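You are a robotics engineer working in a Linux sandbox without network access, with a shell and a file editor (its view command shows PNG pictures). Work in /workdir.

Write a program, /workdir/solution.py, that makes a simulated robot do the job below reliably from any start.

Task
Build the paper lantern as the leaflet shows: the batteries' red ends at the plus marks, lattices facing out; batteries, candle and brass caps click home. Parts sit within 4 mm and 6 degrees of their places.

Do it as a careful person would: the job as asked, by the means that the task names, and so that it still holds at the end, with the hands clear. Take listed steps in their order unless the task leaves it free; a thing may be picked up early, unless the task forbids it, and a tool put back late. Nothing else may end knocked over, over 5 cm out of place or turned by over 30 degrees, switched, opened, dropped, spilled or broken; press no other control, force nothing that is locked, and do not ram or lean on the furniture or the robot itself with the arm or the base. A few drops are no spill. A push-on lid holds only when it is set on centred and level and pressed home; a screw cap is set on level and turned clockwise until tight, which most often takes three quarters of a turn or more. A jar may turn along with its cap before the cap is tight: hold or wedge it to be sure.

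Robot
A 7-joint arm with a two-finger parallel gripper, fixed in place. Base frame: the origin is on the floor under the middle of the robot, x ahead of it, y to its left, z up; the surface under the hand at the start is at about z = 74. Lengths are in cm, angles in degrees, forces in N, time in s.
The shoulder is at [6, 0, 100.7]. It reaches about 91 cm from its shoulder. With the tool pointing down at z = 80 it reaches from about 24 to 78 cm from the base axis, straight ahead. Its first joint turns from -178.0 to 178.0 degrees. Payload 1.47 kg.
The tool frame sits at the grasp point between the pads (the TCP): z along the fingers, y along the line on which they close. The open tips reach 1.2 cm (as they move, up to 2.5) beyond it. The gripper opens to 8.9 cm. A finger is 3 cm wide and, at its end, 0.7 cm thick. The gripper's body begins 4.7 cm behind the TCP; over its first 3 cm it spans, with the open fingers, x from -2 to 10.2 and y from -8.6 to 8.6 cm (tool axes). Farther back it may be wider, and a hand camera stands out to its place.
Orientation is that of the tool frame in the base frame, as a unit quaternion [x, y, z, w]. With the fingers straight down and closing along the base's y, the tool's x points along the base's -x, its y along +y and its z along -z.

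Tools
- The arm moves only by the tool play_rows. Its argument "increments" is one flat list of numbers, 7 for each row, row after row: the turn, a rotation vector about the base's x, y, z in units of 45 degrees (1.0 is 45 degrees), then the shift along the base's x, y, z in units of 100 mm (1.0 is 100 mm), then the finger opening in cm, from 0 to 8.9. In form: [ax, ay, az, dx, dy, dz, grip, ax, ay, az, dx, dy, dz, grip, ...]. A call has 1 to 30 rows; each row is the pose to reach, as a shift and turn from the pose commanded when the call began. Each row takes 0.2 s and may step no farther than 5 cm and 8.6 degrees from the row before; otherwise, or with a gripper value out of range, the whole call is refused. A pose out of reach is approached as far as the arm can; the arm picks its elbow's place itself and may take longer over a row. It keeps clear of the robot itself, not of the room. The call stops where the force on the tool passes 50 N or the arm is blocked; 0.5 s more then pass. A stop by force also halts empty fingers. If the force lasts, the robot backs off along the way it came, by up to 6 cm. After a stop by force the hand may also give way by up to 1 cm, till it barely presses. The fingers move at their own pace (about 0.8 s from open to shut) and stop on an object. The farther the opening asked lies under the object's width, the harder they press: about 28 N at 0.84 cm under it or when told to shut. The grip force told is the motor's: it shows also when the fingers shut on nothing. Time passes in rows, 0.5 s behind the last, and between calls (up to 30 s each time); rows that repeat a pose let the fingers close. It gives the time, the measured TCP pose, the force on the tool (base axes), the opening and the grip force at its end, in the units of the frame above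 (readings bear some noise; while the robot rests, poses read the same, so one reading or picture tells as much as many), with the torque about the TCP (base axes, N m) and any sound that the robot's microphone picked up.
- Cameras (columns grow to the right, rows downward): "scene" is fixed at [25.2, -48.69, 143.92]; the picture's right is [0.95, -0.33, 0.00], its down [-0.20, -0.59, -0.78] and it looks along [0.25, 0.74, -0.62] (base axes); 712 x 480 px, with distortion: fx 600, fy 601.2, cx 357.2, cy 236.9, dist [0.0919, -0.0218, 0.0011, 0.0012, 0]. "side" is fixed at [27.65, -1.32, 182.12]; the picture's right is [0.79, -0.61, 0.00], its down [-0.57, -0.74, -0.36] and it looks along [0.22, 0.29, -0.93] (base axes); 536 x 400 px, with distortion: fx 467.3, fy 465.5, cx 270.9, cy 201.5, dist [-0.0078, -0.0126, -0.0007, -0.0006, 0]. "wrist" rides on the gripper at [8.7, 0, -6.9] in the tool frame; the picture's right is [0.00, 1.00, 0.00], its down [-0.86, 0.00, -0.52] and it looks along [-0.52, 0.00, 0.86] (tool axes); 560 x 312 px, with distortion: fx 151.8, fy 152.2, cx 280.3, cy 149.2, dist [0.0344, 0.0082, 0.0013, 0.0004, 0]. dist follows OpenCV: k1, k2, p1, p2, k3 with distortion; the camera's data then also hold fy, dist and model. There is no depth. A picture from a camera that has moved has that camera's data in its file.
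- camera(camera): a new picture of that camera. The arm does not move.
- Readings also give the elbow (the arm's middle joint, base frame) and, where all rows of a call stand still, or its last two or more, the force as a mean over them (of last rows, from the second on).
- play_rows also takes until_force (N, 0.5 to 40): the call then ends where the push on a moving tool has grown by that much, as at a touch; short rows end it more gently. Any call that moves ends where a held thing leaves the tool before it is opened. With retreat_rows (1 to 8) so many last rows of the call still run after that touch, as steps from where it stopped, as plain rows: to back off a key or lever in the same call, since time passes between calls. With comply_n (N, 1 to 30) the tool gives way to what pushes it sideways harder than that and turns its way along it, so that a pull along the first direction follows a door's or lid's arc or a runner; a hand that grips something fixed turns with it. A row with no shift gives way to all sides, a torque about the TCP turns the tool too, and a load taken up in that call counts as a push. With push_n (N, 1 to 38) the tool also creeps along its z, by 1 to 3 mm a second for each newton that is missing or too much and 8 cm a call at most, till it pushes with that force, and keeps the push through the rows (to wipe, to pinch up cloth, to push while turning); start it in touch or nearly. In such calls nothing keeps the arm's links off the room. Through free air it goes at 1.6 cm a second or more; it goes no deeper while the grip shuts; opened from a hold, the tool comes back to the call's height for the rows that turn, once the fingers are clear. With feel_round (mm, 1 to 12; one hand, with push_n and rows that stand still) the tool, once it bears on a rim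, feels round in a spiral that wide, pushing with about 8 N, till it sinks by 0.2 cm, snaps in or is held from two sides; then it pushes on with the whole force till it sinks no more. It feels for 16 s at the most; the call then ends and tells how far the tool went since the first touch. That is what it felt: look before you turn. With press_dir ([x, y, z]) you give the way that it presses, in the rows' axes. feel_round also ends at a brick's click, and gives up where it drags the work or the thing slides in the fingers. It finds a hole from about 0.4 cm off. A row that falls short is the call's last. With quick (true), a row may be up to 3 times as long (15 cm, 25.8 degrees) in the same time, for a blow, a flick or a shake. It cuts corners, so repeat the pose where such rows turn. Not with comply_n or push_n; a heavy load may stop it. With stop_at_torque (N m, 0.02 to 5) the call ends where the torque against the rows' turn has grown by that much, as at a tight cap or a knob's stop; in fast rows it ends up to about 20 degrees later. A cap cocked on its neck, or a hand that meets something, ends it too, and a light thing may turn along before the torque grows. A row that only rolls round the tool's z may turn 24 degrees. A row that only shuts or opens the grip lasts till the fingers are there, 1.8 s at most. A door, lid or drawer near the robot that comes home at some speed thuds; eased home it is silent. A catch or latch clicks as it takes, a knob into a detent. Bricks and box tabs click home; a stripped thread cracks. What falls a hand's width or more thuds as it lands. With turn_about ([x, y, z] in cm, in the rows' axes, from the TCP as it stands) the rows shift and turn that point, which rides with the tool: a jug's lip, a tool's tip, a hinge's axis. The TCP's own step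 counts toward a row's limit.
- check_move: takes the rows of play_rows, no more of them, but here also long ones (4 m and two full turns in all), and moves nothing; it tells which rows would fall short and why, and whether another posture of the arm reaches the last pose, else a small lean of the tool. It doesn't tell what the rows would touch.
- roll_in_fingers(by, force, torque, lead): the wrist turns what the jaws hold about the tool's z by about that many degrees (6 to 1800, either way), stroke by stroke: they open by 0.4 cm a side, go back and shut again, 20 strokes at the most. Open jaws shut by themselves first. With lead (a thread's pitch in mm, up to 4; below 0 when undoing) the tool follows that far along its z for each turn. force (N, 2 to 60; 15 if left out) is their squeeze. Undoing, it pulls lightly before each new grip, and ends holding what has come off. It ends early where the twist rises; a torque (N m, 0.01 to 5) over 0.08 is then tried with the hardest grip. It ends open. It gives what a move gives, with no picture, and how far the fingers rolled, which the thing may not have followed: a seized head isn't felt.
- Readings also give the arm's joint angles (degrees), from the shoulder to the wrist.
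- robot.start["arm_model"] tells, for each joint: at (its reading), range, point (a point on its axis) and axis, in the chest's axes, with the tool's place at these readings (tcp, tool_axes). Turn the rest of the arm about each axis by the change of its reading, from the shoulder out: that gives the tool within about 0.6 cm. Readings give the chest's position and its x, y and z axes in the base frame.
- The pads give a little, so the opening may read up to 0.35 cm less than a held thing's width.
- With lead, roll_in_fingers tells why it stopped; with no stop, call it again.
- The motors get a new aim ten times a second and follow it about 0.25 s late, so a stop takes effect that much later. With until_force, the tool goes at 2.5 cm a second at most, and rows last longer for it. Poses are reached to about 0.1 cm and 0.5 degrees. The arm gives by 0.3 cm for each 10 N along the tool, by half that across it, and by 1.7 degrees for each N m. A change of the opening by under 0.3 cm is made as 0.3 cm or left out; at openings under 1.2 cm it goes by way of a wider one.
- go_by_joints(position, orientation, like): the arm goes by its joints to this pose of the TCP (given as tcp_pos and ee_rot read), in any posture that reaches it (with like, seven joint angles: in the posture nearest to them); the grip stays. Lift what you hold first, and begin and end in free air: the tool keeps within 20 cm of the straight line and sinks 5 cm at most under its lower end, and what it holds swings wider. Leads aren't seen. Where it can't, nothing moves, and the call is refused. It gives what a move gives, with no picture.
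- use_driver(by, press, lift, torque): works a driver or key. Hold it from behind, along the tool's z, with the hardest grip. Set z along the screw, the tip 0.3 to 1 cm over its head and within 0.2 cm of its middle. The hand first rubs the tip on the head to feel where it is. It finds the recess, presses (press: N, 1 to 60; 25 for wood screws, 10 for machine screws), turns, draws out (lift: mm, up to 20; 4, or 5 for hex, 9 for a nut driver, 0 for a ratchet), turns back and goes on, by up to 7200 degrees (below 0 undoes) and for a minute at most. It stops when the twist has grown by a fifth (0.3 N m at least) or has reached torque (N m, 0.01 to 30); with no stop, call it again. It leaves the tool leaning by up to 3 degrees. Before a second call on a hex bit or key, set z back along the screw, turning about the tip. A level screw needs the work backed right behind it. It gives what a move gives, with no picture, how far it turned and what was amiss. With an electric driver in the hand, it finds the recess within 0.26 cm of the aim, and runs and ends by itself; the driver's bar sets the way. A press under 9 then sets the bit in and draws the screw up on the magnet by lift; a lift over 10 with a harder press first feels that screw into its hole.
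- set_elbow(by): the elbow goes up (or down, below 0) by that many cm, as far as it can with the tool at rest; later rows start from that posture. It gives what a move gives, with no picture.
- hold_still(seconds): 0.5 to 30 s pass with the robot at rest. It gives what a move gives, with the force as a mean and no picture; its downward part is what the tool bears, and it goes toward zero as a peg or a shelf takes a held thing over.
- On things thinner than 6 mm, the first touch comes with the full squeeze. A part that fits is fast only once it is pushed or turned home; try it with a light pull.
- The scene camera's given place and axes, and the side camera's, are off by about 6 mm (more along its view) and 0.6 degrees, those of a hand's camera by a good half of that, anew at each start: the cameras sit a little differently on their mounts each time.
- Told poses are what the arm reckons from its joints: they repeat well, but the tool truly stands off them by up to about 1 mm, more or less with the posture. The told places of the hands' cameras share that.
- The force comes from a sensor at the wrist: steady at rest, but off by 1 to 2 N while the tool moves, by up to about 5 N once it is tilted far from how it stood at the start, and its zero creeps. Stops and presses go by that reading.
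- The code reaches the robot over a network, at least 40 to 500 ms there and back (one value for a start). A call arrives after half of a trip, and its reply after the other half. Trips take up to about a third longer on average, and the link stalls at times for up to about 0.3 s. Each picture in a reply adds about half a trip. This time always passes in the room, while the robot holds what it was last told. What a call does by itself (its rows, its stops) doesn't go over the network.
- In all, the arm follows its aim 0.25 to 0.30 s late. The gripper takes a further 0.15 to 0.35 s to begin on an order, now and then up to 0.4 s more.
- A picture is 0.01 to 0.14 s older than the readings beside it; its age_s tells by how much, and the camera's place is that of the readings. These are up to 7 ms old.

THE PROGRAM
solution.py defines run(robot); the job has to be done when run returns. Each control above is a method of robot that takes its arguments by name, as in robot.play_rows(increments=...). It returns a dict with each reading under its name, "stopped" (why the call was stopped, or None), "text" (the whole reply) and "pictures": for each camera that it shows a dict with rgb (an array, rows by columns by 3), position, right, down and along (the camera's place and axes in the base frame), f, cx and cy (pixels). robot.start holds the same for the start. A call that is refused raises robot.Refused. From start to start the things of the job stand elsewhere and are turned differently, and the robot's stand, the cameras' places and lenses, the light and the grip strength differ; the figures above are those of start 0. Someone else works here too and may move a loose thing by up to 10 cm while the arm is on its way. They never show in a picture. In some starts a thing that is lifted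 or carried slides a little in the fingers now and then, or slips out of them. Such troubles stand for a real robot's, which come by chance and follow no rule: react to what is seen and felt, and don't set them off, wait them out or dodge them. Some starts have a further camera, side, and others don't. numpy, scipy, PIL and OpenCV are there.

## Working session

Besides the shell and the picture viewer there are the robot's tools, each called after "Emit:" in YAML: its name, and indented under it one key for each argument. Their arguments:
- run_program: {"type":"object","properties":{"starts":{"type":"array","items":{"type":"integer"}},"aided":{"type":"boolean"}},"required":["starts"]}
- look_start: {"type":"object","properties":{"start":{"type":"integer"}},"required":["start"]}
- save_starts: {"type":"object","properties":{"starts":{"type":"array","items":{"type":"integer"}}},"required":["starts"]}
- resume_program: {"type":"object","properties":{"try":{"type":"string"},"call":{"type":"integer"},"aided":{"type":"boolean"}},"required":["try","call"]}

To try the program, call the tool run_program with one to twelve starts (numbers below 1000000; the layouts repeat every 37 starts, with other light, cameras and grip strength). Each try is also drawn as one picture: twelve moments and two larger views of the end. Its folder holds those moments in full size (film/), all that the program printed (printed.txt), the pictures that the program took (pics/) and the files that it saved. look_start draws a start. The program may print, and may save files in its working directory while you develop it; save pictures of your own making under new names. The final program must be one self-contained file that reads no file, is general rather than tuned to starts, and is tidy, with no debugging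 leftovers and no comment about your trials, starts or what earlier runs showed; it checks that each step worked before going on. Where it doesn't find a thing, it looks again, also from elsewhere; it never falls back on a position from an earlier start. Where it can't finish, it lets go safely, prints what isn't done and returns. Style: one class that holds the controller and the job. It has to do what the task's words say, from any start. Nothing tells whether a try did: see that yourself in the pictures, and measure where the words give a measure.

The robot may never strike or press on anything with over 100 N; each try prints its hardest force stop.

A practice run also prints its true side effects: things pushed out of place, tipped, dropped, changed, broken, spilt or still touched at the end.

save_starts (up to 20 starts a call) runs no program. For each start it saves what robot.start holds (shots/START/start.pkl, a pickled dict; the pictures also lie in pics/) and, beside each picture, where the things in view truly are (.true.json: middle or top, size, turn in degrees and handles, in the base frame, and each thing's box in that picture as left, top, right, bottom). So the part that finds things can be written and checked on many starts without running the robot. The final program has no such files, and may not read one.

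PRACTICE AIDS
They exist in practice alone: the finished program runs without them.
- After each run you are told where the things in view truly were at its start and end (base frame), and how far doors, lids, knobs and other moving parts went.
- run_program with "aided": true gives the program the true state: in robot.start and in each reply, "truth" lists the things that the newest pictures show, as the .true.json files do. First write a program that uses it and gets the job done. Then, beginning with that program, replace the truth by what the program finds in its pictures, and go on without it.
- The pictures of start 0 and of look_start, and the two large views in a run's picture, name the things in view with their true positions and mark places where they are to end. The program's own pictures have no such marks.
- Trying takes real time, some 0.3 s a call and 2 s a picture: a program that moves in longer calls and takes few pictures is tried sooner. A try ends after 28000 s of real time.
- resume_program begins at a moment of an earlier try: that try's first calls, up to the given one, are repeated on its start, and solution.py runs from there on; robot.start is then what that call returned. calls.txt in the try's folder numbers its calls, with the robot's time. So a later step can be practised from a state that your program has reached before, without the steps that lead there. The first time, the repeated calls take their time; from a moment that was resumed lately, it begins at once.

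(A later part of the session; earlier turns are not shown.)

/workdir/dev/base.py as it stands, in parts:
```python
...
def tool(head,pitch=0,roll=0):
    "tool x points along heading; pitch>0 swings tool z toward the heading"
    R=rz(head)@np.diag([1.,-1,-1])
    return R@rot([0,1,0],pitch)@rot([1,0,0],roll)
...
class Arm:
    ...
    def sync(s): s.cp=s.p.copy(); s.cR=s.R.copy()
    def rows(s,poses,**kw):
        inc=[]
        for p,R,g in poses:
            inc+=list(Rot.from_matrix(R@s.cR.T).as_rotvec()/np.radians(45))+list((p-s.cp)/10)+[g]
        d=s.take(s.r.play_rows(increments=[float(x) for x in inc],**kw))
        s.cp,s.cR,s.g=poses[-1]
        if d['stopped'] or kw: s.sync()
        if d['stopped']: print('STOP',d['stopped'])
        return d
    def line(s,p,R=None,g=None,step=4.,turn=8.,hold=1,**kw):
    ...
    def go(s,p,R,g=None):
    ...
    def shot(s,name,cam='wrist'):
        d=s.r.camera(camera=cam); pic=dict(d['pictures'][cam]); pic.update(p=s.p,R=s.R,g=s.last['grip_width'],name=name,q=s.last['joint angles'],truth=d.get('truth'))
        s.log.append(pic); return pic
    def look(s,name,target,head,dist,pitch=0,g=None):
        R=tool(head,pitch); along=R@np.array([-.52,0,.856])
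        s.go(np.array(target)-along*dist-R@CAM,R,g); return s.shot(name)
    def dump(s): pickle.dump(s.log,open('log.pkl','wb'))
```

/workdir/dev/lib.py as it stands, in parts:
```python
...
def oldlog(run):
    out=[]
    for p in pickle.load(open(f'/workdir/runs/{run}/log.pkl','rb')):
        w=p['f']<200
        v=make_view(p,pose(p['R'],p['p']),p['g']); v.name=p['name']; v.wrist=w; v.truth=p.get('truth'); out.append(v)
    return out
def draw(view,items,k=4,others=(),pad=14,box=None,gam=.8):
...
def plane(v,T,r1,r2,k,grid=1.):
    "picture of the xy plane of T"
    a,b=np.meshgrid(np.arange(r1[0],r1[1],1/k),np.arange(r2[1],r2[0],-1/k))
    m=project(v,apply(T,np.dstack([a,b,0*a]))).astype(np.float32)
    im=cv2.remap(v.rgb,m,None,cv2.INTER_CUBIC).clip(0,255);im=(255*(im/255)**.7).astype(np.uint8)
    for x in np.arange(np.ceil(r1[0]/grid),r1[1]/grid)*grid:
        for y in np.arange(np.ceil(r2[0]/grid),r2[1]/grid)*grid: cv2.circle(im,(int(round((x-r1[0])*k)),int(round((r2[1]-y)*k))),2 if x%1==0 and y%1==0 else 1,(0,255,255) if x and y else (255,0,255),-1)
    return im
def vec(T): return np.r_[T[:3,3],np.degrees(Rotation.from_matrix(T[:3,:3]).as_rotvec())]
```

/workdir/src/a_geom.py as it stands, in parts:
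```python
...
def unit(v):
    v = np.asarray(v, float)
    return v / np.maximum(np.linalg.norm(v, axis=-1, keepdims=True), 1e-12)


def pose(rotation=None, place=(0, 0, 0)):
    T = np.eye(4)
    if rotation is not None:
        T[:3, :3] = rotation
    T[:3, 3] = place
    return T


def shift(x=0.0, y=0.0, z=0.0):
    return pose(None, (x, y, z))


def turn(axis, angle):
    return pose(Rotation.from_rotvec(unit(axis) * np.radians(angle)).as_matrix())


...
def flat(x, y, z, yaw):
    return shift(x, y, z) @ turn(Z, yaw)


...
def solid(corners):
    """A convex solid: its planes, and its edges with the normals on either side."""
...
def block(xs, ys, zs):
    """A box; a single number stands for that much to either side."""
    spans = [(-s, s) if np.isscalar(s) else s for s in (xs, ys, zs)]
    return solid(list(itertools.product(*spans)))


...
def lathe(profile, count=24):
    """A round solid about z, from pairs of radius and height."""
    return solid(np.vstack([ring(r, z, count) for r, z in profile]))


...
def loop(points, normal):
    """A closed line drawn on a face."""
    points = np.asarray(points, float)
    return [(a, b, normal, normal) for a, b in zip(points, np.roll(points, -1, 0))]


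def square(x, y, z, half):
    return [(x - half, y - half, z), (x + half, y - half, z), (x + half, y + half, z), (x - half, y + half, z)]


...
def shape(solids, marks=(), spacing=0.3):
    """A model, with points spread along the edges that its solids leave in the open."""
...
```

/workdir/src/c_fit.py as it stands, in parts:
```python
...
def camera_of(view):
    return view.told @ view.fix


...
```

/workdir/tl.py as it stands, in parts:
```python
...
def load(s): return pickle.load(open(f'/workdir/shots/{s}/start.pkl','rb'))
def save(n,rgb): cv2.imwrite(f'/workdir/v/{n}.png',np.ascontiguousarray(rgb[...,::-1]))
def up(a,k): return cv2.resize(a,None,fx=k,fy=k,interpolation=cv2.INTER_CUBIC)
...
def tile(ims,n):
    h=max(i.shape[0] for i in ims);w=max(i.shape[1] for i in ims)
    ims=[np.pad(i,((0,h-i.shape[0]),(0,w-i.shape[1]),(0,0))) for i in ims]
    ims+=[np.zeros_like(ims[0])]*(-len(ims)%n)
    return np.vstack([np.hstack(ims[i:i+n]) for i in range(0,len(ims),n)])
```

View /workdir/v/a.png

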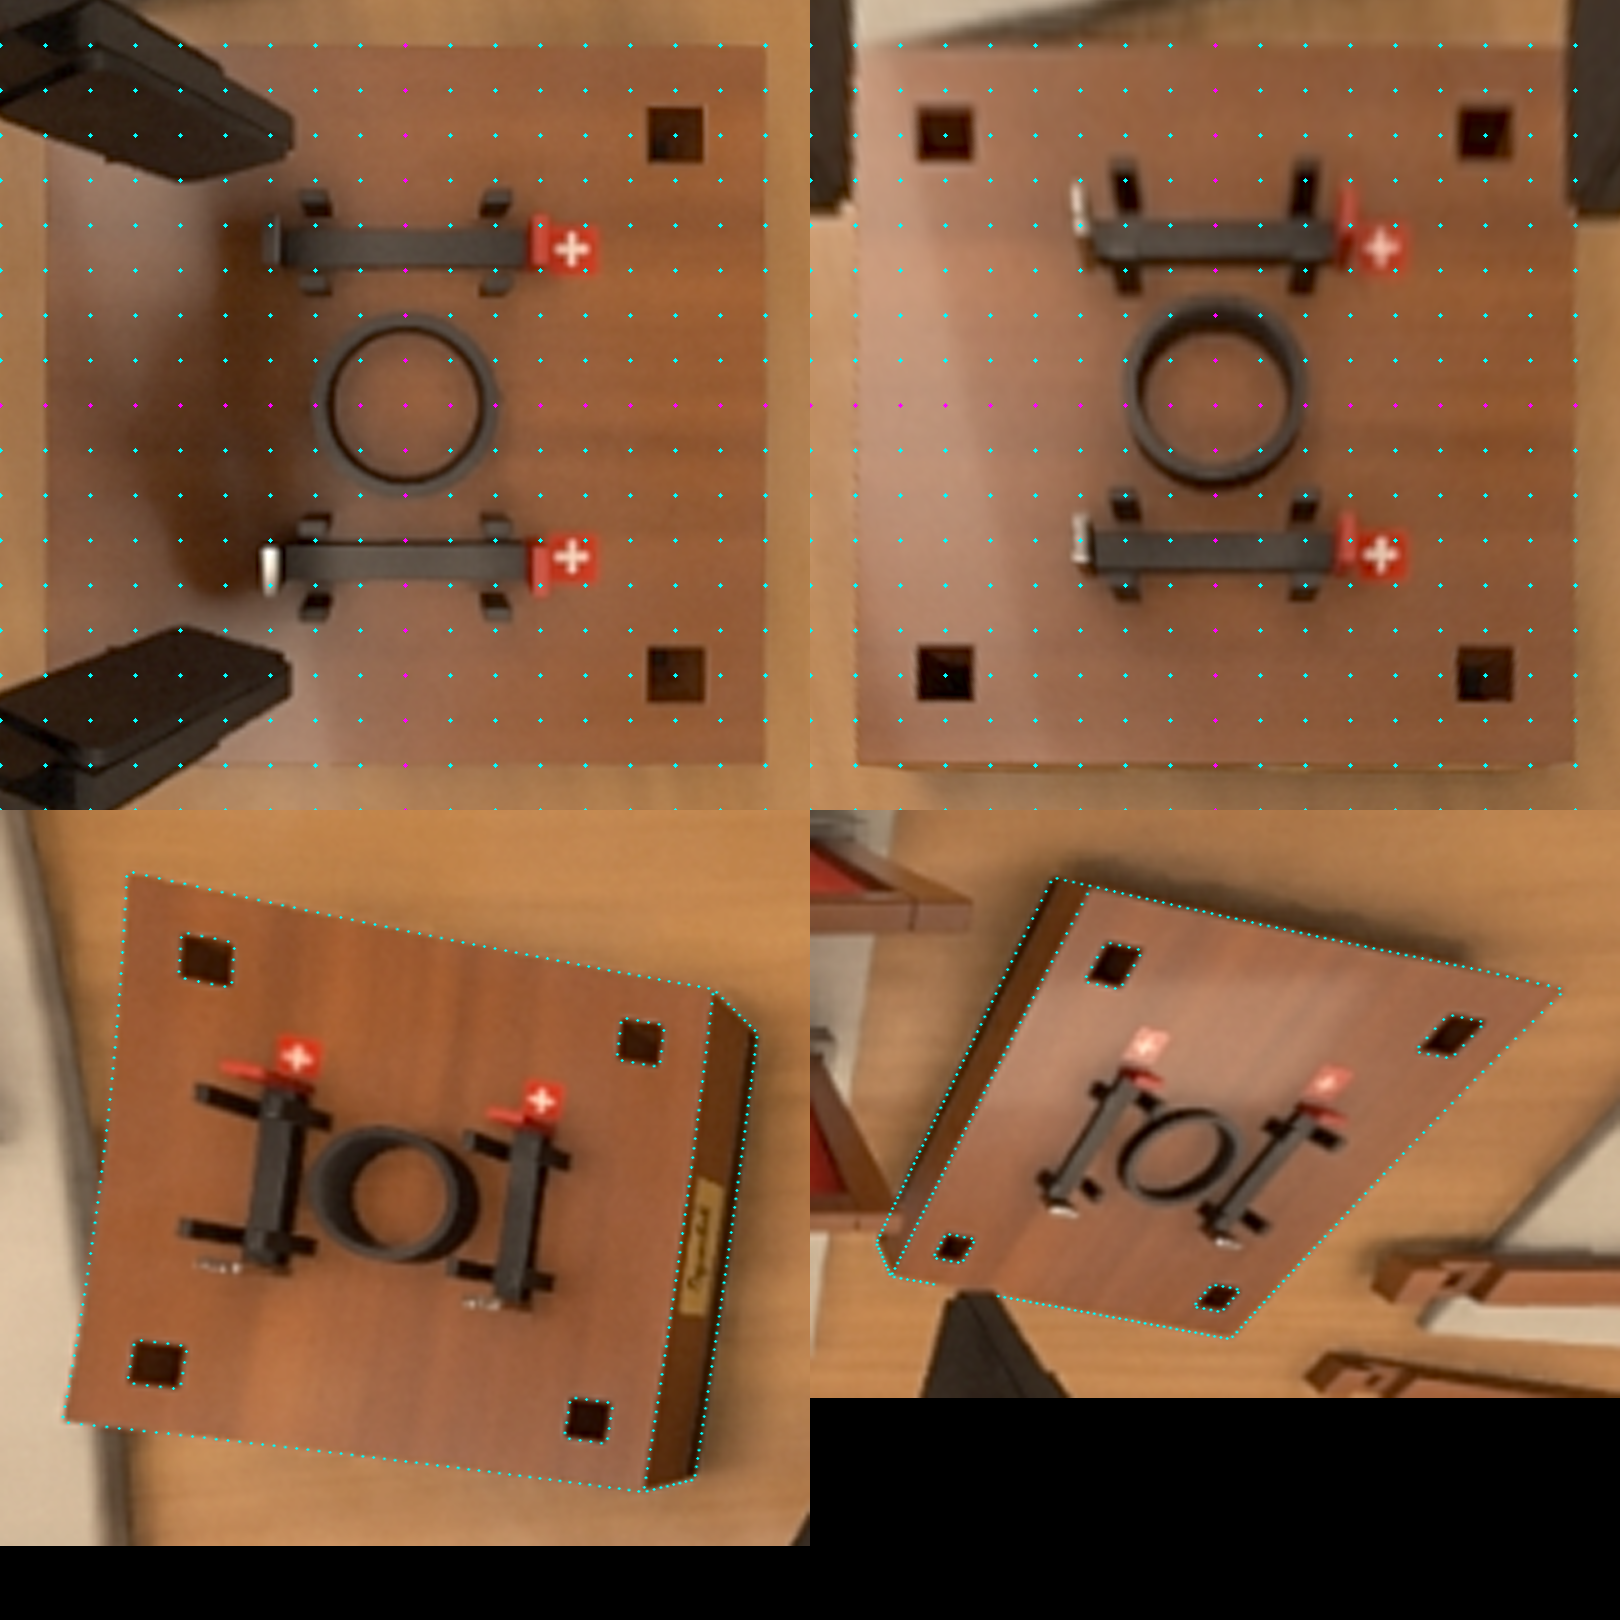

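```bash
cd /workdir; cat > dev/m2.py <<'E'
exec(open('/workdir/dev/lib.py').read())
V=oldlog('004_start0'); PL,fx=pickle.load(open('dev/cal0.pkl','rb'))
for v in V: v.fix=fx
from scipy.optimize import minimize
def dims(build,T,vs,x0,spread,others=(),names=''):
    x=np.array(x0,float); T=fit(build(*x),T,vs,spread,others,reaches=(8,6,4,3,2,1.5)).pose
    for it in range(3):
        for i in range(len(x)):
            c=[]
            ds=np.array([-.12,-.06,-.03,0,.03,.06,.12])/(1+it*.5)
            for d in ds:
                y=x.copy();y[i]+=d;r=fit(build(*y),T,vs,spread,others,reaches=(1.5,1.5));c.append(r.score)
            c=np.array(c);w=np.exp((c-c.max())/.003);x[i]+=(w*ds).sum()/w.sum()
            r=fit(build(*x),T,vs,spread,others,reaches=(1.5,1.5));T=r.pose
    print(names,x,vec(T),round(r.score,2));return build(*x),T
if __name__=='__main__':
  rail=lambda l,w,h,c,s:shape([block(l,w,(-h,0))],sum([loop(square(x,0,0,s),Z) for x in (-c,c)],[]))
  m,T=dims(rail,flat(58.9,10.4,76,-49),[V[i] for i in (5,6,8,9,10)],[8.4,1,1.2,6,.45],[.5,.5,.5,.3,.3,1],names='rail l w h c s')
  def post(h,t,r,gw,gd):
    return shape([block((-1,1-gd),(-1,1-gd),(-12,0)),block((1-gd,1),(-1,-gw),(-12,0)),block((-1,-gw),(1-gd,1),(-12,0)),block((gw,1),(gw,1),(-12,0)),lathe([(r,0),(r,h-t),(.17,h)],12)])
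  vs=[V[i] for i in (7,8,9,10,11)]
  m2,T2=dims(post,flat(63.9,20.4,88.8,-49),vs,[2.4,.5,.3,.38,.5],[.5,.5,.5,.3,.3,1],names='post')
  m3,T3=dims(post,flat(76.7,5.7,88.8,-49),vs,[2.4,.5,.3,.38,.5],[.5,.5,.5,.3,.3,1],names='post')
  pan=lambda w,t:shape([block(w,t,(-10.5,0))])
  m4,T4=dims(pan,flat(28.8,45,86.6,-45),[V[i] for i in (12,13,14)],[5.45,.3],[.5,.5,.5,.3,.3,1],names='panel')
  save('a',tile([plane(V[8],T2,(-2,2),(-2,2),130,.5),draw(V[11],[(m3,T3)],700),draw(V[7],[(m2,T2)],500),plane(V[14],T4@turn(X,90),(-7,7),(-13,1),40),plane(V[12],T4@turn(X,90),(-7,7),(-13,1),40),plane(V[6],flat(49.5,9,76,136),(-9,0),(-3,3),70,.5)],3))
E
python3 dev/m2.py
```

```text
rail l w h c s [8.35 0.99 1.12 6.   0.43] [ 58.94  10.32  76.02   0.66  -0.23 -48.92] 0.82
post [2.43 0.47 0.33 0.35 0.47] [ 63.99  20.37  88.73   0.63  -0.09 -49.17] 0.67
post [2.41 0.5  0.35 0.36 0.48] [ 76.78   5.63  88.8   -0.18  -0.56 -49.01] 0.62
panel [5.39 0.31] [ 28.89  44.96  86.5   -0.23  -0.01 -45.28] 0.74
```

View /workdir/v/a.png

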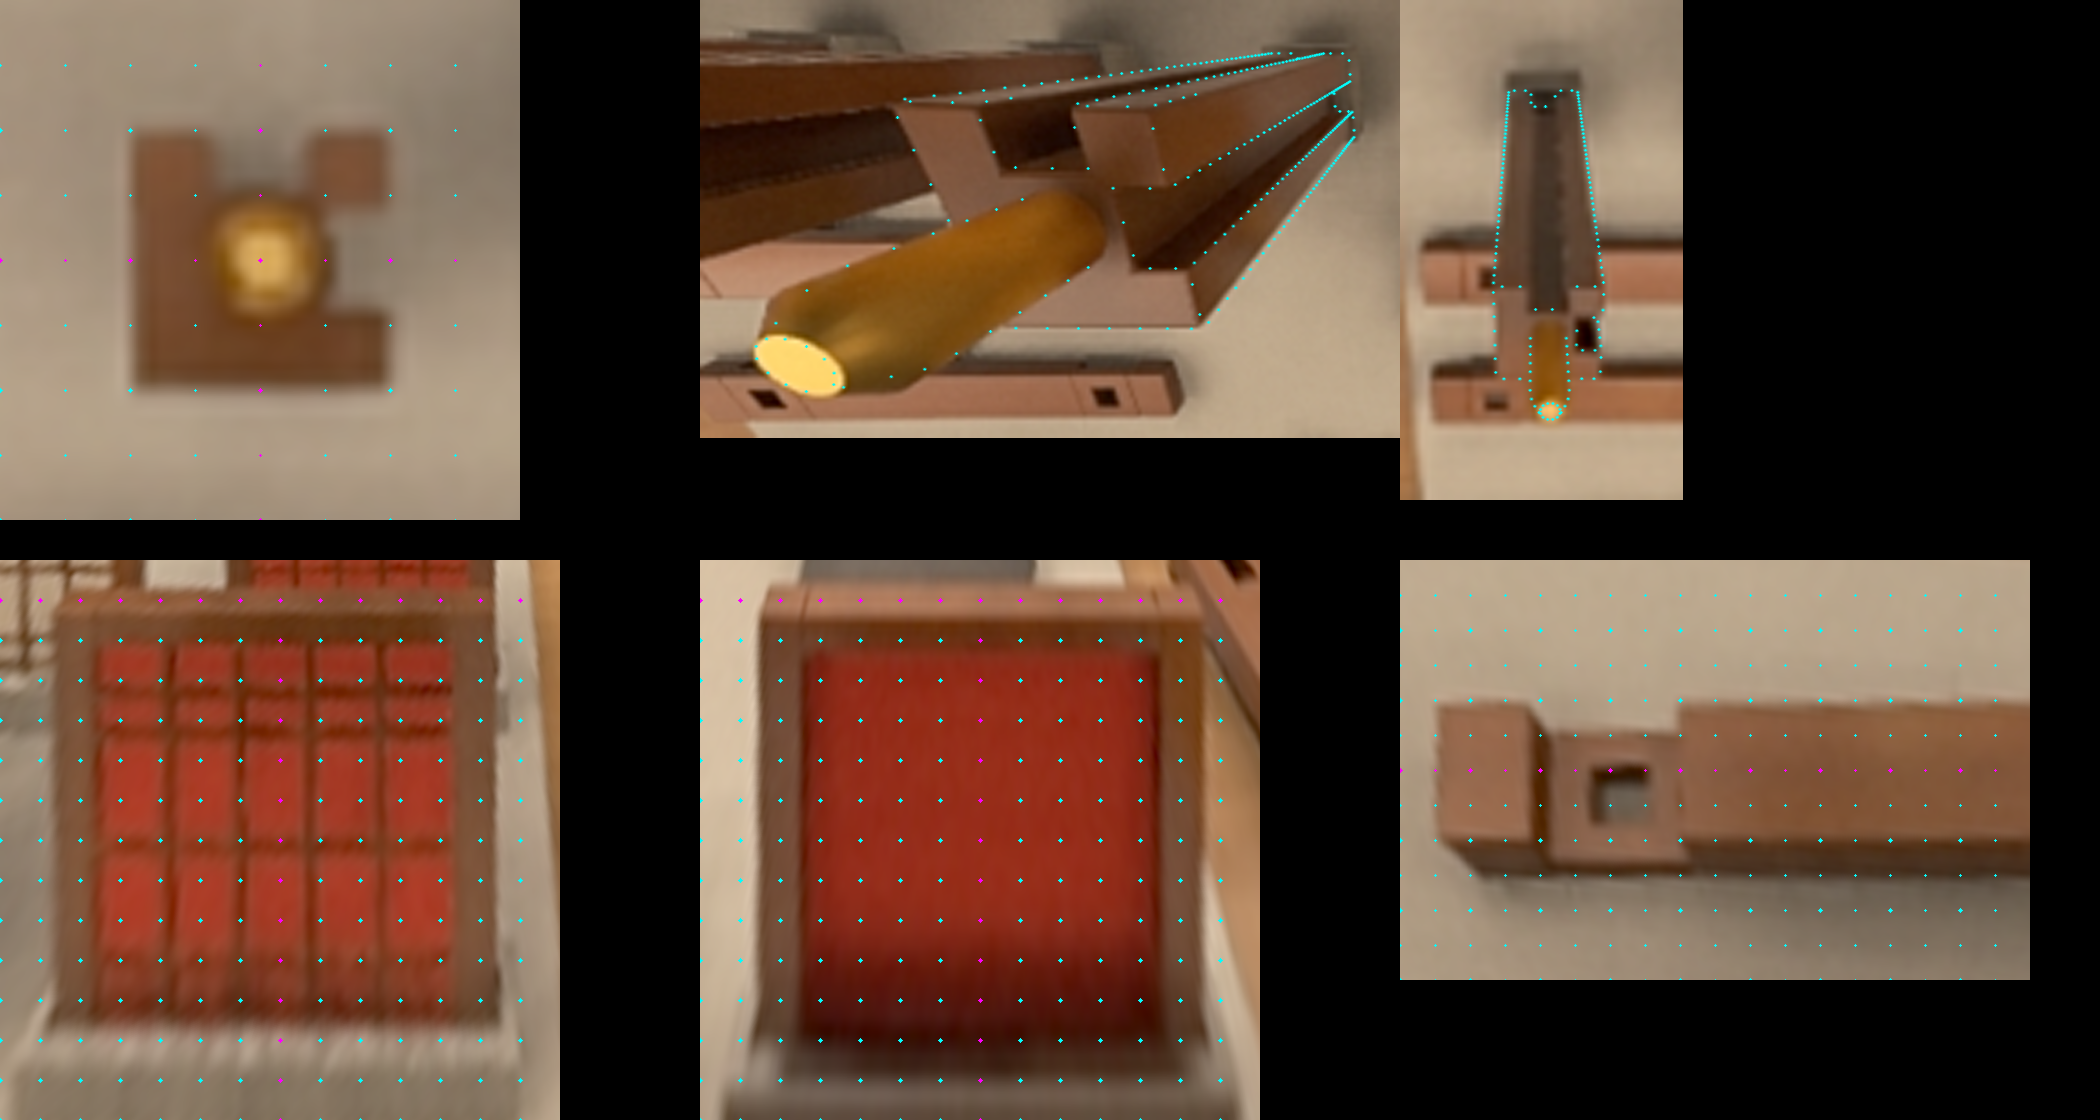

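```bash
cd /workdir; cat >> dev/lib.py <<'E'
def rayd(v,uv):
    K=np.array([[v.focal[0],0,v.centre[0]],[0,v.focal[1],v.centre[1]],[0,0,1]])
    n=cv2.undistortPointsIter(np.array(uv,float).reshape(-1,1,2),K,v.dist,None,None,(3,50,1e-9))[:,0]
    return unit(np.c_[n,np.ones(len(n))]@camera_of(v)[:3,:3].T)
def onz(v,uv,z):
    d=rayd(v,uv);c=camera_of(v)[:3,3];return c+d*((z-c[2])/d[:,2:])
E
cat > dev/m3.py <<'E'
exec(open('/workdir/dev/m2.py').read().split("if __name__")[0])
cap=lambda r,h,d,t:shape([lathe([(r,0),(r,h-d),((r+t)/2+.1,h-d*.4),(t,h)],16)],spacing=.15)
p=onz(V[16],[[80+387/2.2,(1483-1100)/2.2]],75.6)[0];print(p)
m,T=dims(cap,flat(p[0],p[1],74.8,0),[V[i] for i in (13,14,15,16)],[.75,1.8,.6,.3],[.5,.5,.02,.1,.1,.1],names='cap r h d t')
can=lambda r,h,f,fr:shape([lathe([(r,0),(r,h)]),lathe([(.15,h),(fr,h+.6),(.05,h+f)],12)],spacing=.2)
p=onz(V[11],[[80+(1340-880)/2.2,(1405-1100)/2.2]],76.3)[0];print(p)
m2,T2=dims(can,flat(p[0],p[1],76.3,41)@turn(Y,90)@shift(0,0,-.7),[V[i] for i in (5,8,10,11)],[1.5,4.2,2,.4],[.5,.5,.5,3,3,.1],names='candle')
roof=lambda a,c,z0,z1,kr,kz:shape([solid([(x*sx,y*sy,z) for x,y in((a,c),(c,a)) for sx in(-1,1) for sy in(-1,1) for z in (z0-.2,z0)]+[(0,0,z1)]),lathe([(.6,z1-.2),(kr,z1+.8),(kr,kz-.7),(.5,kz)],12)])
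m3,T3=dims(roof,flat(18,38.7,74.8,127),[V[i] for i in (3,12,13,14,15,16)],[5.6,4,1.0,2.3,.8,4.6],[.5,.5,.02,.1,.1,2],names='roof')
save('a',tile([draw(V[i],[(m,T)],330,pad=5) for i in (13,14,16)]+[draw(V[i],[(m2,T2)],330,pad=5) for i in (8,11)]+[draw(V[i],[(m3,T3)],330,pad=5) for i in (3,13,14,15,16)],5))
E
python3 dev/m3.py
```

```text
[15.73 51.83 75.6 ]
cap r h d t [0.82 1.77 0.58 0.32] [15.77 51.82 74.77 -0.   -0.01 -0.  ] 0.87
[73.86 -2.64 76.3 ]
candle [1.5  4.25 1.93 0.44] [ 73.37  -2.96  76.26 -31.05  84.41  31.93] 0.68
roof [5.61 4.   0.98 2.24 0.82 4.53] [ 18.03  38.59  74.61  -0.62  -0.43 127.05] 0.72
```

View /workdir/v/a.png

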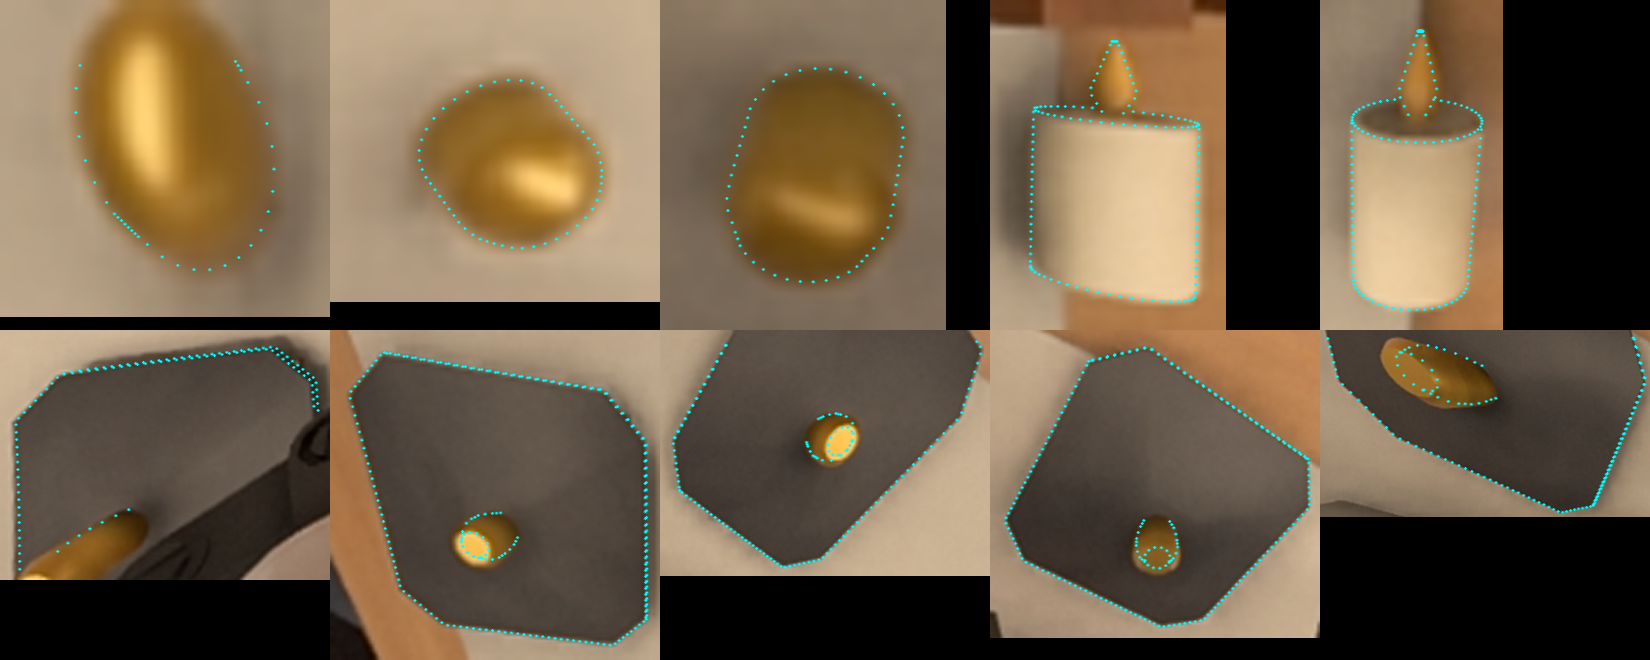

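```bash
cd /workdir; python3 - <<'E'
s=open('dev/base.py').read()
s=s.replace("""        if d['stopped'] or kw: s.sync()
""","""        e=np.linalg.norm(s.p-s.cp)
        if e>.5 and not kw: print('SHORT',round(e,2),s.cp,d['text'])
        if d['stopped'] or kw or e>.5: s.sync()
""")
open('dev/base.py','w').write(s)
E
cat > dev/e3.py <<'E'
def run(robot):
    a=Arm(robot)
    print(robot.check_move(increments=[0,0,0,0,0,1,8, 0,0,0,9,0,1,8])['text'])
    a.line([25,35,108],g=8.9)
    a.go([39.7,28.8,104],tool(32))
    pl=np.array([39.74,28.8,77.3])
    a.look('plinth',pl,32,13,-30,g=8.9)
    a.line(a.p+[0,0,12]);a.go([39.7,28.8,100],tool(32))
    def show(name,p,h,w,ht,views):
        p=np.array(p);R=tool(h)
        a.go([p[0],p[1],ht],R,g=w+1.6); a.line(p+[0,0,4]); a.line(p,step=1.5)
        d=a.line(p,g=max(0,w-1),hold=3); print(name,d['grip_width'],d['finger_force'],d['ft_force'])
        a.line(p+[0,0,3],step=1); d=a.line([p[0],p[1],ht]); print(d['grip_width'],d['ft_force']); a.shot(name+'w')
        a.go([45,10,112],tool(60)); a.go([38,-15,116],tool(70))
        for off,hh,pitch in views:
            R2=tool(hh,pitch); a.line(np.array([31,-31.5,129.5])-R2[:,2]*off,R2); a.shot(name,'scene')
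        a.line([38,-15,116],tool(70)); a.go([45,10,112],tool(60))
        a.go([p[0],p[1],ht],R); a.line(p+[0,0,3]); d=a.line(p+[0,0,.05],step=.5,until_force=5); print(d['text'])
        a.line(a.cp,g=w+1.6,hold=3); a.line([p[0],p[1],ht])
    V=[(2,70,-38),(2,70,-85)]
    show('cap',[15.77,51.82,75.1+2.5],135,1.6,100,V)
    show('roof',[18.03,38.59,77.3+2.5],37,1.6,100,[(2,70,-38),(2,70,-85)])
    show('panel',[28.89,44.96,84.3+2.5],135,.6,106,[(9,70,-38),(10,70,-80)])
    show('post',[63.97,20.37,86+2.5],41,2,108,[(12,70,-38),(13,70,-85)])
    show('batt',[55.95,-3.15,74.95+2.5],8,1.4,100,[(2,70,-38)])
    a.dump()
E
cat dev/base.py dev/e3.py > solution.py
```

```text
(no output)
```

Emit:
run_program:
  starts: [0]
  aided: true

```text
start 0: the program ran to its end; ended at 192 s after 107 calls; force stops 2, the hardest at 59 N; side effects: none; picture: runs/006_start0/film.png
truly, at the start (base frame, cm): lantern plinth middle [39.7, 28.8, 76.0], turned 32.0 degrees; grooved post middle [63.9, 20.4, 83.0], turned -49.0 degrees; grooved post middle [68.2, 15.5, 83.0], turned -49.0 degrees; grooved post middle [72.5, 10.6, 83.0], turned -49.0 degrees; grooved post middle [76.7, 5.7, 83.0], turned -49.0 degrees; cream lattice panel middle [18.7, 55.3, 80.7], turned -45.0 degrees; red lattice panel middle [28.8, 45.0, 80.7], turned -45.0 degrees; cream lattice panel middle [23.7, 60.2, 80.7], turned -45.0 degrees; red lattice panel middle [33.8, 50.0, 80.7], turned -45.0 degrees; top rail middle [44.3, 2.5, 74.6], turned -55.0 degrees; top rail middle [49.5, 9.0, 75.4], turned 136.0 degrees; top rail middle [58.9, 10.4, 75.4], turned -49.0 degrees; top rail middle [62.7, 13.6, 75.4], turned -49.0 degrees; lantern roof middle [18.0, 38.7, 77.1],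 turned 127.0 degrees; lantern battery middle [66.1, -11.5, 75.2], turned 144.0 degrees; lantern battery middle [55.9, -3.1, 75.5], turned 8.0 degrees
truly, at the end (base frame, cm): lantern plinth middle [39.7, 28.8, 76.0], turned 32.0 degrees; grooved post middle [63.9, 20.5, 83.0], turned -49.0 degrees; grooved post middle [68.2, 15.5, 83.0], turned -49.0 degrees; grooved post middle [72.5, 10.6, 83.0], turned -49.0 degrees; grooved post middle [76.7, 5.7, 83.0], turned -49.0 degrees; cream lattice panel middle [19.9, 56.6, 80.7], turned -47.0 degrees; red lattice panel middle [30.0, 46.3, 76.9], turned -47.0 degrees; cream lattice panel middle [25.0, 61.4, 80.7], turned -47.0 degrees; red lattice panel middle [34.9, 50.9, 80.7], turned -47.0 degrees; top rail middle [44.3, 2.5, 74.6], turned -55.0 degrees; top rail middle [49.5, 9.0, 75.4], turned 136.0 degrees; top rail middle [58.9, 10.4, 75.4], turned -49.0 degrees; top rail middle [62.7, 13.6, 75.4], turned -49.0 degrees; lantern roof middle [18.7, 39.1, 77.1], turned 125.0 degrees; lantern battery middle [66.1, -11.5, 75.2], turned 145.0 degrees; lantern battery middle [55.9, -3.1, 75.5], turned 8.0 degrees
ed in row 4: the held thing left the tool; the commanded pose is now the measured one
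STOP stopped in row 4: the held thing left the tool; the commanded pose is now the measured one
0.45 [0.4, 0.0, 0.2]
SHORT 0.73 [28.89 44.96 89.8 ] time: 120.0
tcp_pos: [29.08, 45.1, 90.49]
ee_rot: [0.385, 0.923, 0.008, 0.002]
ft_force: [0.5, -0.4, 10.5]
ft_torque: [-0.08, 0.02, -0.07]
grip_width: 0.48
finger_force: 26.2
joint angles: [65.8, 10.2, -3.0, 115.3, 0.4, 53.7, -72.1]
elbow: [10.49, 9.29, 128.59]
joints allow a turn about the tool's z of: [250.0, -100.0]
chest position: [-0.02, -0.02, 100.71]
chest axes: [[1.0, 0.0, 0.0001], [0.0, 1.0, 0.0002], [-0.0001, -0.0002, 1.0]]
stops so far: 2, the hardest at 59 N
STOP stopped in row 3: the force on the tool changed by as much as was asked; the commanded pose now lies on the row's line, as far along as the tool got
time: 121.2
tcp_pos: [29.22, 45.24, 90.55]
ee_rot: [0.385, 0.923, 0.01, 0.003]
ft_force: [0.5, -0.3, 3.5]
ft_torque: [0.03, 0.11, 0.01]
grip_width: 0.48
finger_force: 26.3
joint angles: [65.5, 10.3, -2.7, 115.2, 0.2, 53.4, -71.9]
elbow: [10.49, 9.29, 128.59]
joints allow a turn about the tool's z of: [250.0, -100.0]
chest position: [-0.01, -0.01, 100.71]
chest axes: [[1.0, 0.0, 0.0], [0.0, 1.0, 0.0001], [0.0, -0.0001, 1.0]]
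stops so far: 2, the hardest at 59 N
stopped in row 3: the force on the tool changed by as much as was asked; the commanded pose now lies on the row's line, as far along as the tool got
post 1.99 25.8 [0.3, 0.2, 0.3]
1.99 [0.5, 0.2, 0.0]
time: 156.3
tcp_pos: [63.91, 20.33, 88.42]
ee_rot: [0.937, 0.349, -0.001, -0.001]
ft_force: [0.1, 0.2, -0.4]
ft_torque: [-0.04, 0.01, 0.0]
grip_width: 1.99
finger_force: 25.5
joint angles: [42.7, 36.1, -31.0, 85.7, 19.8, 63.9, -33.3]
elbow: [23.18, 12.19, 121.71]
joints allow a turn about the tool's z of: [230.0, -150.0]
chest position: [-0.01, 0.0, 100.71]
chest axes: [[1.0, 0.0, 0.0], [0.0, 1.0, 0.0], [0.0, 0.0, 1.0]]
stops so far: 2, the hardest at 59 N
batt 1.37 23.0 [0.4, 0.1, 0.5]
1.37 [0.2, 0.2, 0.0]
time: 187.9
tcp_pos: [55.91, -3.13, 77.53]
ee_rot: [0.997, 0.071, -0.002, 0.001]
ft_force: [0.4, 0.0, 0.1]
ft_torque: [0.01, 0.07, 0.0]
grip_width: 1.37
finger_force: 22.7
joint angles: [33.7, 29.2, -38.2, 120.3, 28.0, 39.7, -31.2]
elbow: [22.69, 7.19, 124.31]
joints allow a turn about the tool's z of: [230.0, -200.0]
chest position: [-0.01, 0.0, 100.71]
chest axes: [[1.0, 0.0, 0.0], [0.0, 1.0, 0.0], [0.0, 0.0, 1.0]]
stops so far: 2, the hardest at 59 N
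```

```bash
cd /workdir; grep -v -E "^(chest|elbow|joints allow|joint angles|ee_rot|ft_torque|stops so)" runs/006_start0/printed.txt | head -70 | cut -c1-400; python3 -c "
from tl import *
L=pickle.load(open('runs/006_start0/log.pkl','rb'))
print([p['name'] for p in L])
save('a',tile([p['rgb'][40:440,130:580] for p in L if p['f']>200],3))
save('b',tile([up(p['rgb'][70:270,160:400],2.2) for p in L if p['f']<200],3))
"
```

```text
would fall short: row 2 (row 2: the arm is stretched; short by 63.4 cm and 0.0 degrees; no clear posture reaches the last pose from here)
SHORT 0.83 [15.77 51.82 81.6 ] time: 18.3
tcp_pos: [15.97, 52.1, 82.35]
ft_force: [0.5, -2.8, 11.5]
grip_width: 3.28
finger_force: 2.3
SHORT 4.25 [15.77 51.82 77.6 ] time: 19.8
tcp_pos: [15.84, 52.8, 81.74]
ft_force: [-6.6, -6.9, 7.1]
grip_width: 4.28
finger_force: 0.0
stopped in row 5: the force on the tool passed its limit at 57 N (the readings are from after the stop); the commanded pose is now the measured one
STOP stopped in row 5: the force on the tool passed its limit at 57 N (the readings are from after the stop); the commanded pose is now the measured one
SHORT 5.09 [15.77 51.82 77.6 ] time: 21.0
tcp_pos: [16.85, 54.07, 82.04]
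ft_force: [-1.6, -5.1, 5.4]
mean force: [0.99, -4.25, 54.44]
grip_width: 0.59
finger_force: 0.1
stopped in row 4: the force on the tool passed its limit at 59 N (the readings are from after the stop); the commanded pose is now the measured one
STOP stopped in row 4: the force on the tool passed its limit at 59 N (the readings are from after the stop); the commanded pose is now the measured one
cap 0.59 0.1 [-1.6, -5.1, 5.4]
0.64 [-0.2, 0.5, -0.3]
off 0.11789826122551901 1.086002362567774 time: 28.1
tcp_pos: [44.91, 9.93, 111.97]
ft_force: [0.3, -0.1, 0.3]
grip_width: 0.64
finger_force: 0.0
STOP stopped in row 5: the force on the tool changed by as much as was asked; the commanded pose now lies on the row's line, as far along as the tool got
time: 47.1
tcp_pos: [15.68, 51.91, 79.08]
ft_force: [-0.6, -0.8, 0.9]
grip_width: 0.64
finger_force: 0.1
stopped in row 5: the force on the tool changed by as much as was asked; the commanded pose now lies on the row's line, as far along as the tool got
roof 1.76 26.7 [-0.4, 0.7, 1.7]
1.76 [0.0, -0.1, -1.0]
time: 84.9
tcp_pos: [18.12, 38.55, 79.85]
ft_force: [0.5, 0.5, -0.6]
grip_width: 1.76
finger_force: 26.9
SHORT 0.72 [28.89 44.96 86.8 ] time: 96.0
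tcp_pos: [29.06, 45.13, 87.48]
ft_force: [0.2, -1.4, 11.3]
grip_width: 2.83
finger_force: 10.3
SHORT 0.67 [28.89 44.96 86.8 ] time: 97.5
tcp_pos: [29.06, 45.13, 87.43]
ft_force: [0.4, -3.0, 19.8]
mean force: [0.4, -3.04, 19.59]
grip_width: 2.83
finger_force: 21.9
panel 2.83 21.9 [0.4, -3.0, 19.8]
SHORT 1.24 [28.89 44.96 89.8 ] time: 98.8
tcp_pos: [28.58, 44.72, 88.62]
ft_force: [0.1, -0.1, 3.1]
grip_width: 0.64
finger_force: 17.2
stopped in row 4: the held thing left the tool; the commanded pose is now the measured one
STOP stopped in row 4: the held thing left the tool; the commanded pose is now the measured one
0.45 [0.4, 0.0, 0.2]
SHORT 0.73 [28.89 44.96 89.8 ] time: 120.0
tcp_pos: [29.08, 45.1, 90.49]
ft_force: [0.5, -0.4, 10.5]
grip_width: 0.48
finger_force: 26.2
STOP stopped in row 3: the force on the tool changed by as much as was asked; the commanded pose now lies on the row's line, as far along as the tool got
time: 121.2
tcp_pos: [29.22, 45.24, 90.55]
['plinth', 'capw', 'cap', 'cap', 'roofw', 'roof', 'roof', 'panelw', 'panel', 'panel', 'postw', 'post', 'post', 'battw', 'batt']
```

View /workdir/v/a.png

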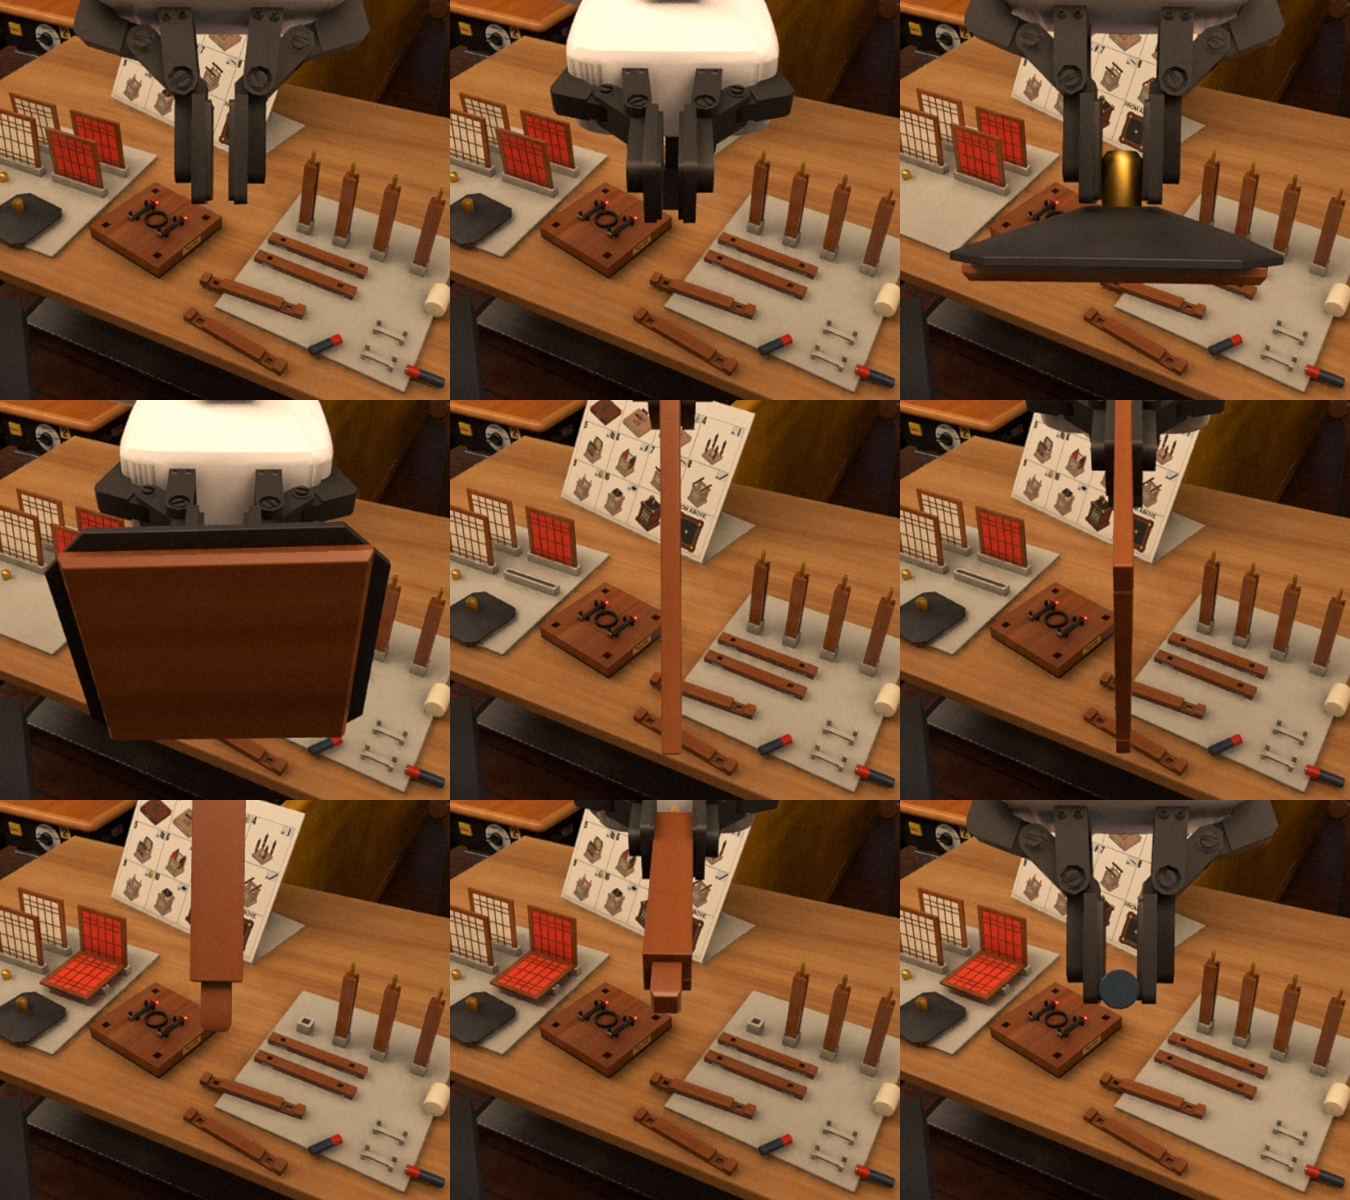

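View /workdir/v/b.png

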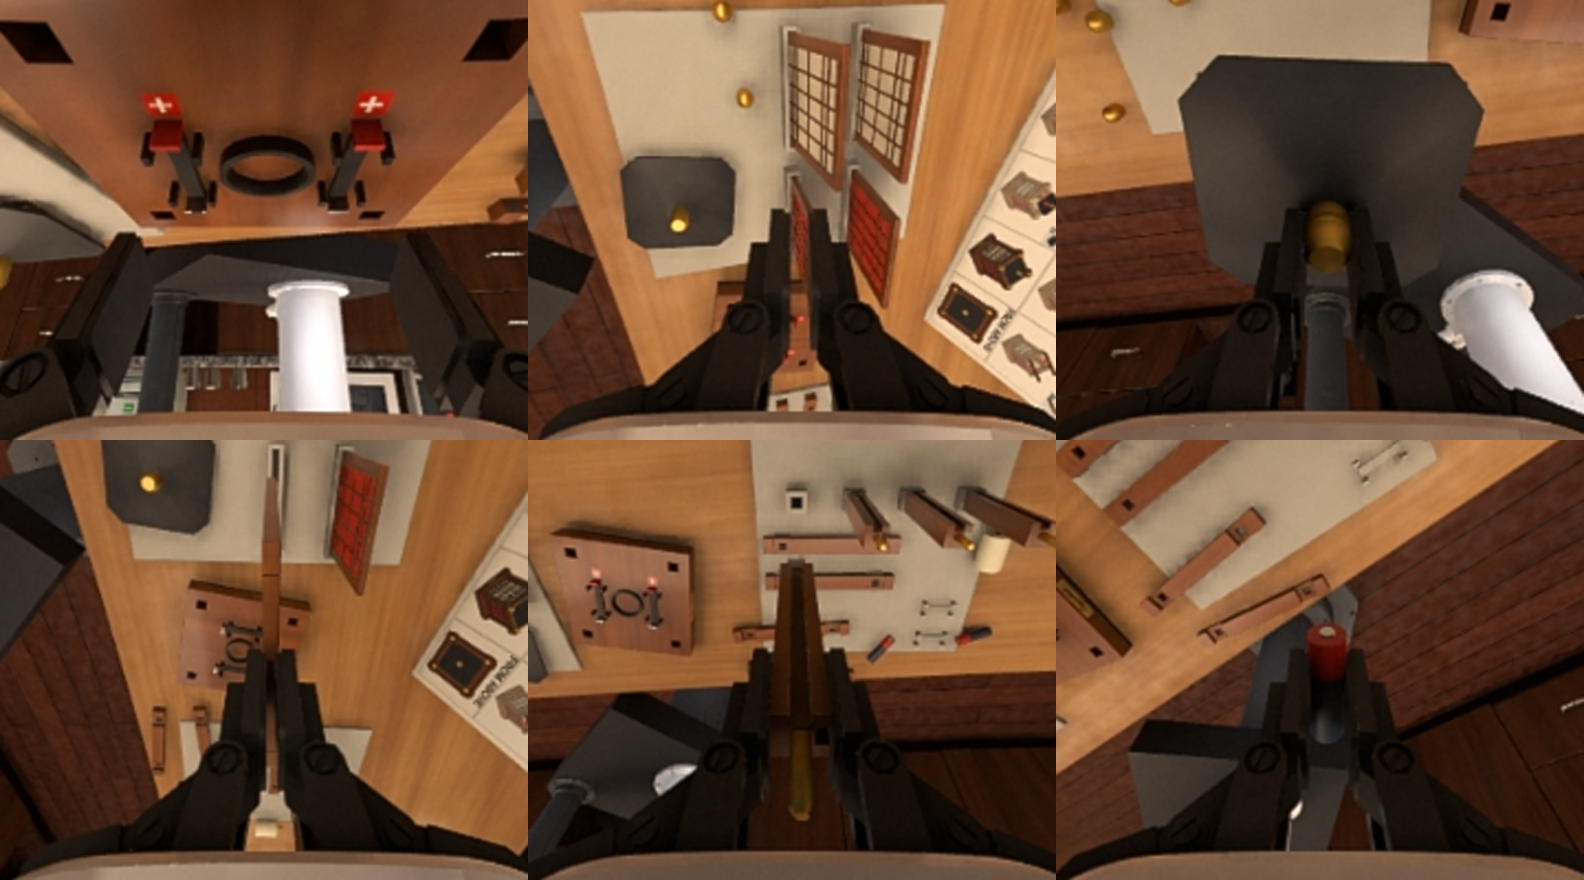

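```bash
cd /workdir; cat > dev/m4.py <<'E'
exec(open('/workdir/dev/m2.py').read().split("if __name__")[0])
W=oldlog('006_start0')
for v in W:
    if v.wrist: v.fix=fx
    else: v.opening=None
side=lambda v,dx=0:v.tool@shift(dx,0,0)@pose(np.array([[0,0,1],[1,0,0],[0,-1,0.]]))
ims=[plane(W[5],side(W[5]),(-7,7),(-7,0),60,.5),plane(W[11],side(W[11]),(-2,2),(-15,-9),90,.5),plane(W[8],side(W[8]),(-2,2),(-13,-8),90,.5),up(W[9].rgb[180:260,320:390].astype(np.uint8),6),up(W[12].rgb[180:280,300:400].astype(np.uint8),5),up(W[6].rgb[150:270,170:330].astype(np.uint8),4)]
save('a',np.vstack([np.pad(r,((0,0),(0,1700-r.shape[1]),(0,0))) for r in (np.hstack([np.pad(i,((0,560-i.shape[0]),(0,0),(0,0))) for i in ims[a:a+3]]) for a in (0,3))]))
def plinth(y,cx,cw,cy,ct,ch,ex,et,ew,eh,bw,bh,rr,rh):
    S=[block(8,8,(-2.7,0)),lathe([(rr,0),(rr,rh)])]
    for s in(-y,y):
        S.append(block(2.6,(s-bw,s+bw),(0,bh)))
        for a in(-1,1):
            S.append(block(sorted((a*ex,a*(ex+et))),(s-ew,s+ew),(0,eh)))
            for b in(-1,1): S.append(block((a*cx-cw,a*cx+cw),sorted((s+b*cy,s+b*(cy+ct))),(0,ch)))
    return shape(S,[],.2)
vs=[V[i] for i in (0,1,2,3,4,5,12)]+[W[0]]
m,T=dims(plinth,PL,vs,[3.4,1.9,.3,.75,.25,1.3,2.6,.25,.5,1.3,.4,.4,1.9,.8],[.001]*6,names='y,cx,cw,cy,ct,ch,ex,et,ew,eh,bw,bh,rr,rh')
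small=shape(m.solids[1:],[],.2)
save('b',tile([draw(v,[(small,T)],760,pad=4) for v in (V[0],V[4],V[5],W[0])],2))
E
python3 dev/m4.py
```

```text
y,cx,cw,cy,ct,ch,ex,et,ew,eh,bw,bh,rr,rh [3.4  1.89 0.27 0.76 0.26 1.14 2.62 0.28 0.49 1.16 0.38 0.41 1.98 0.7 ] [39.74 28.79 76.76 -0.06 -0.01 32.22] 0.65
```

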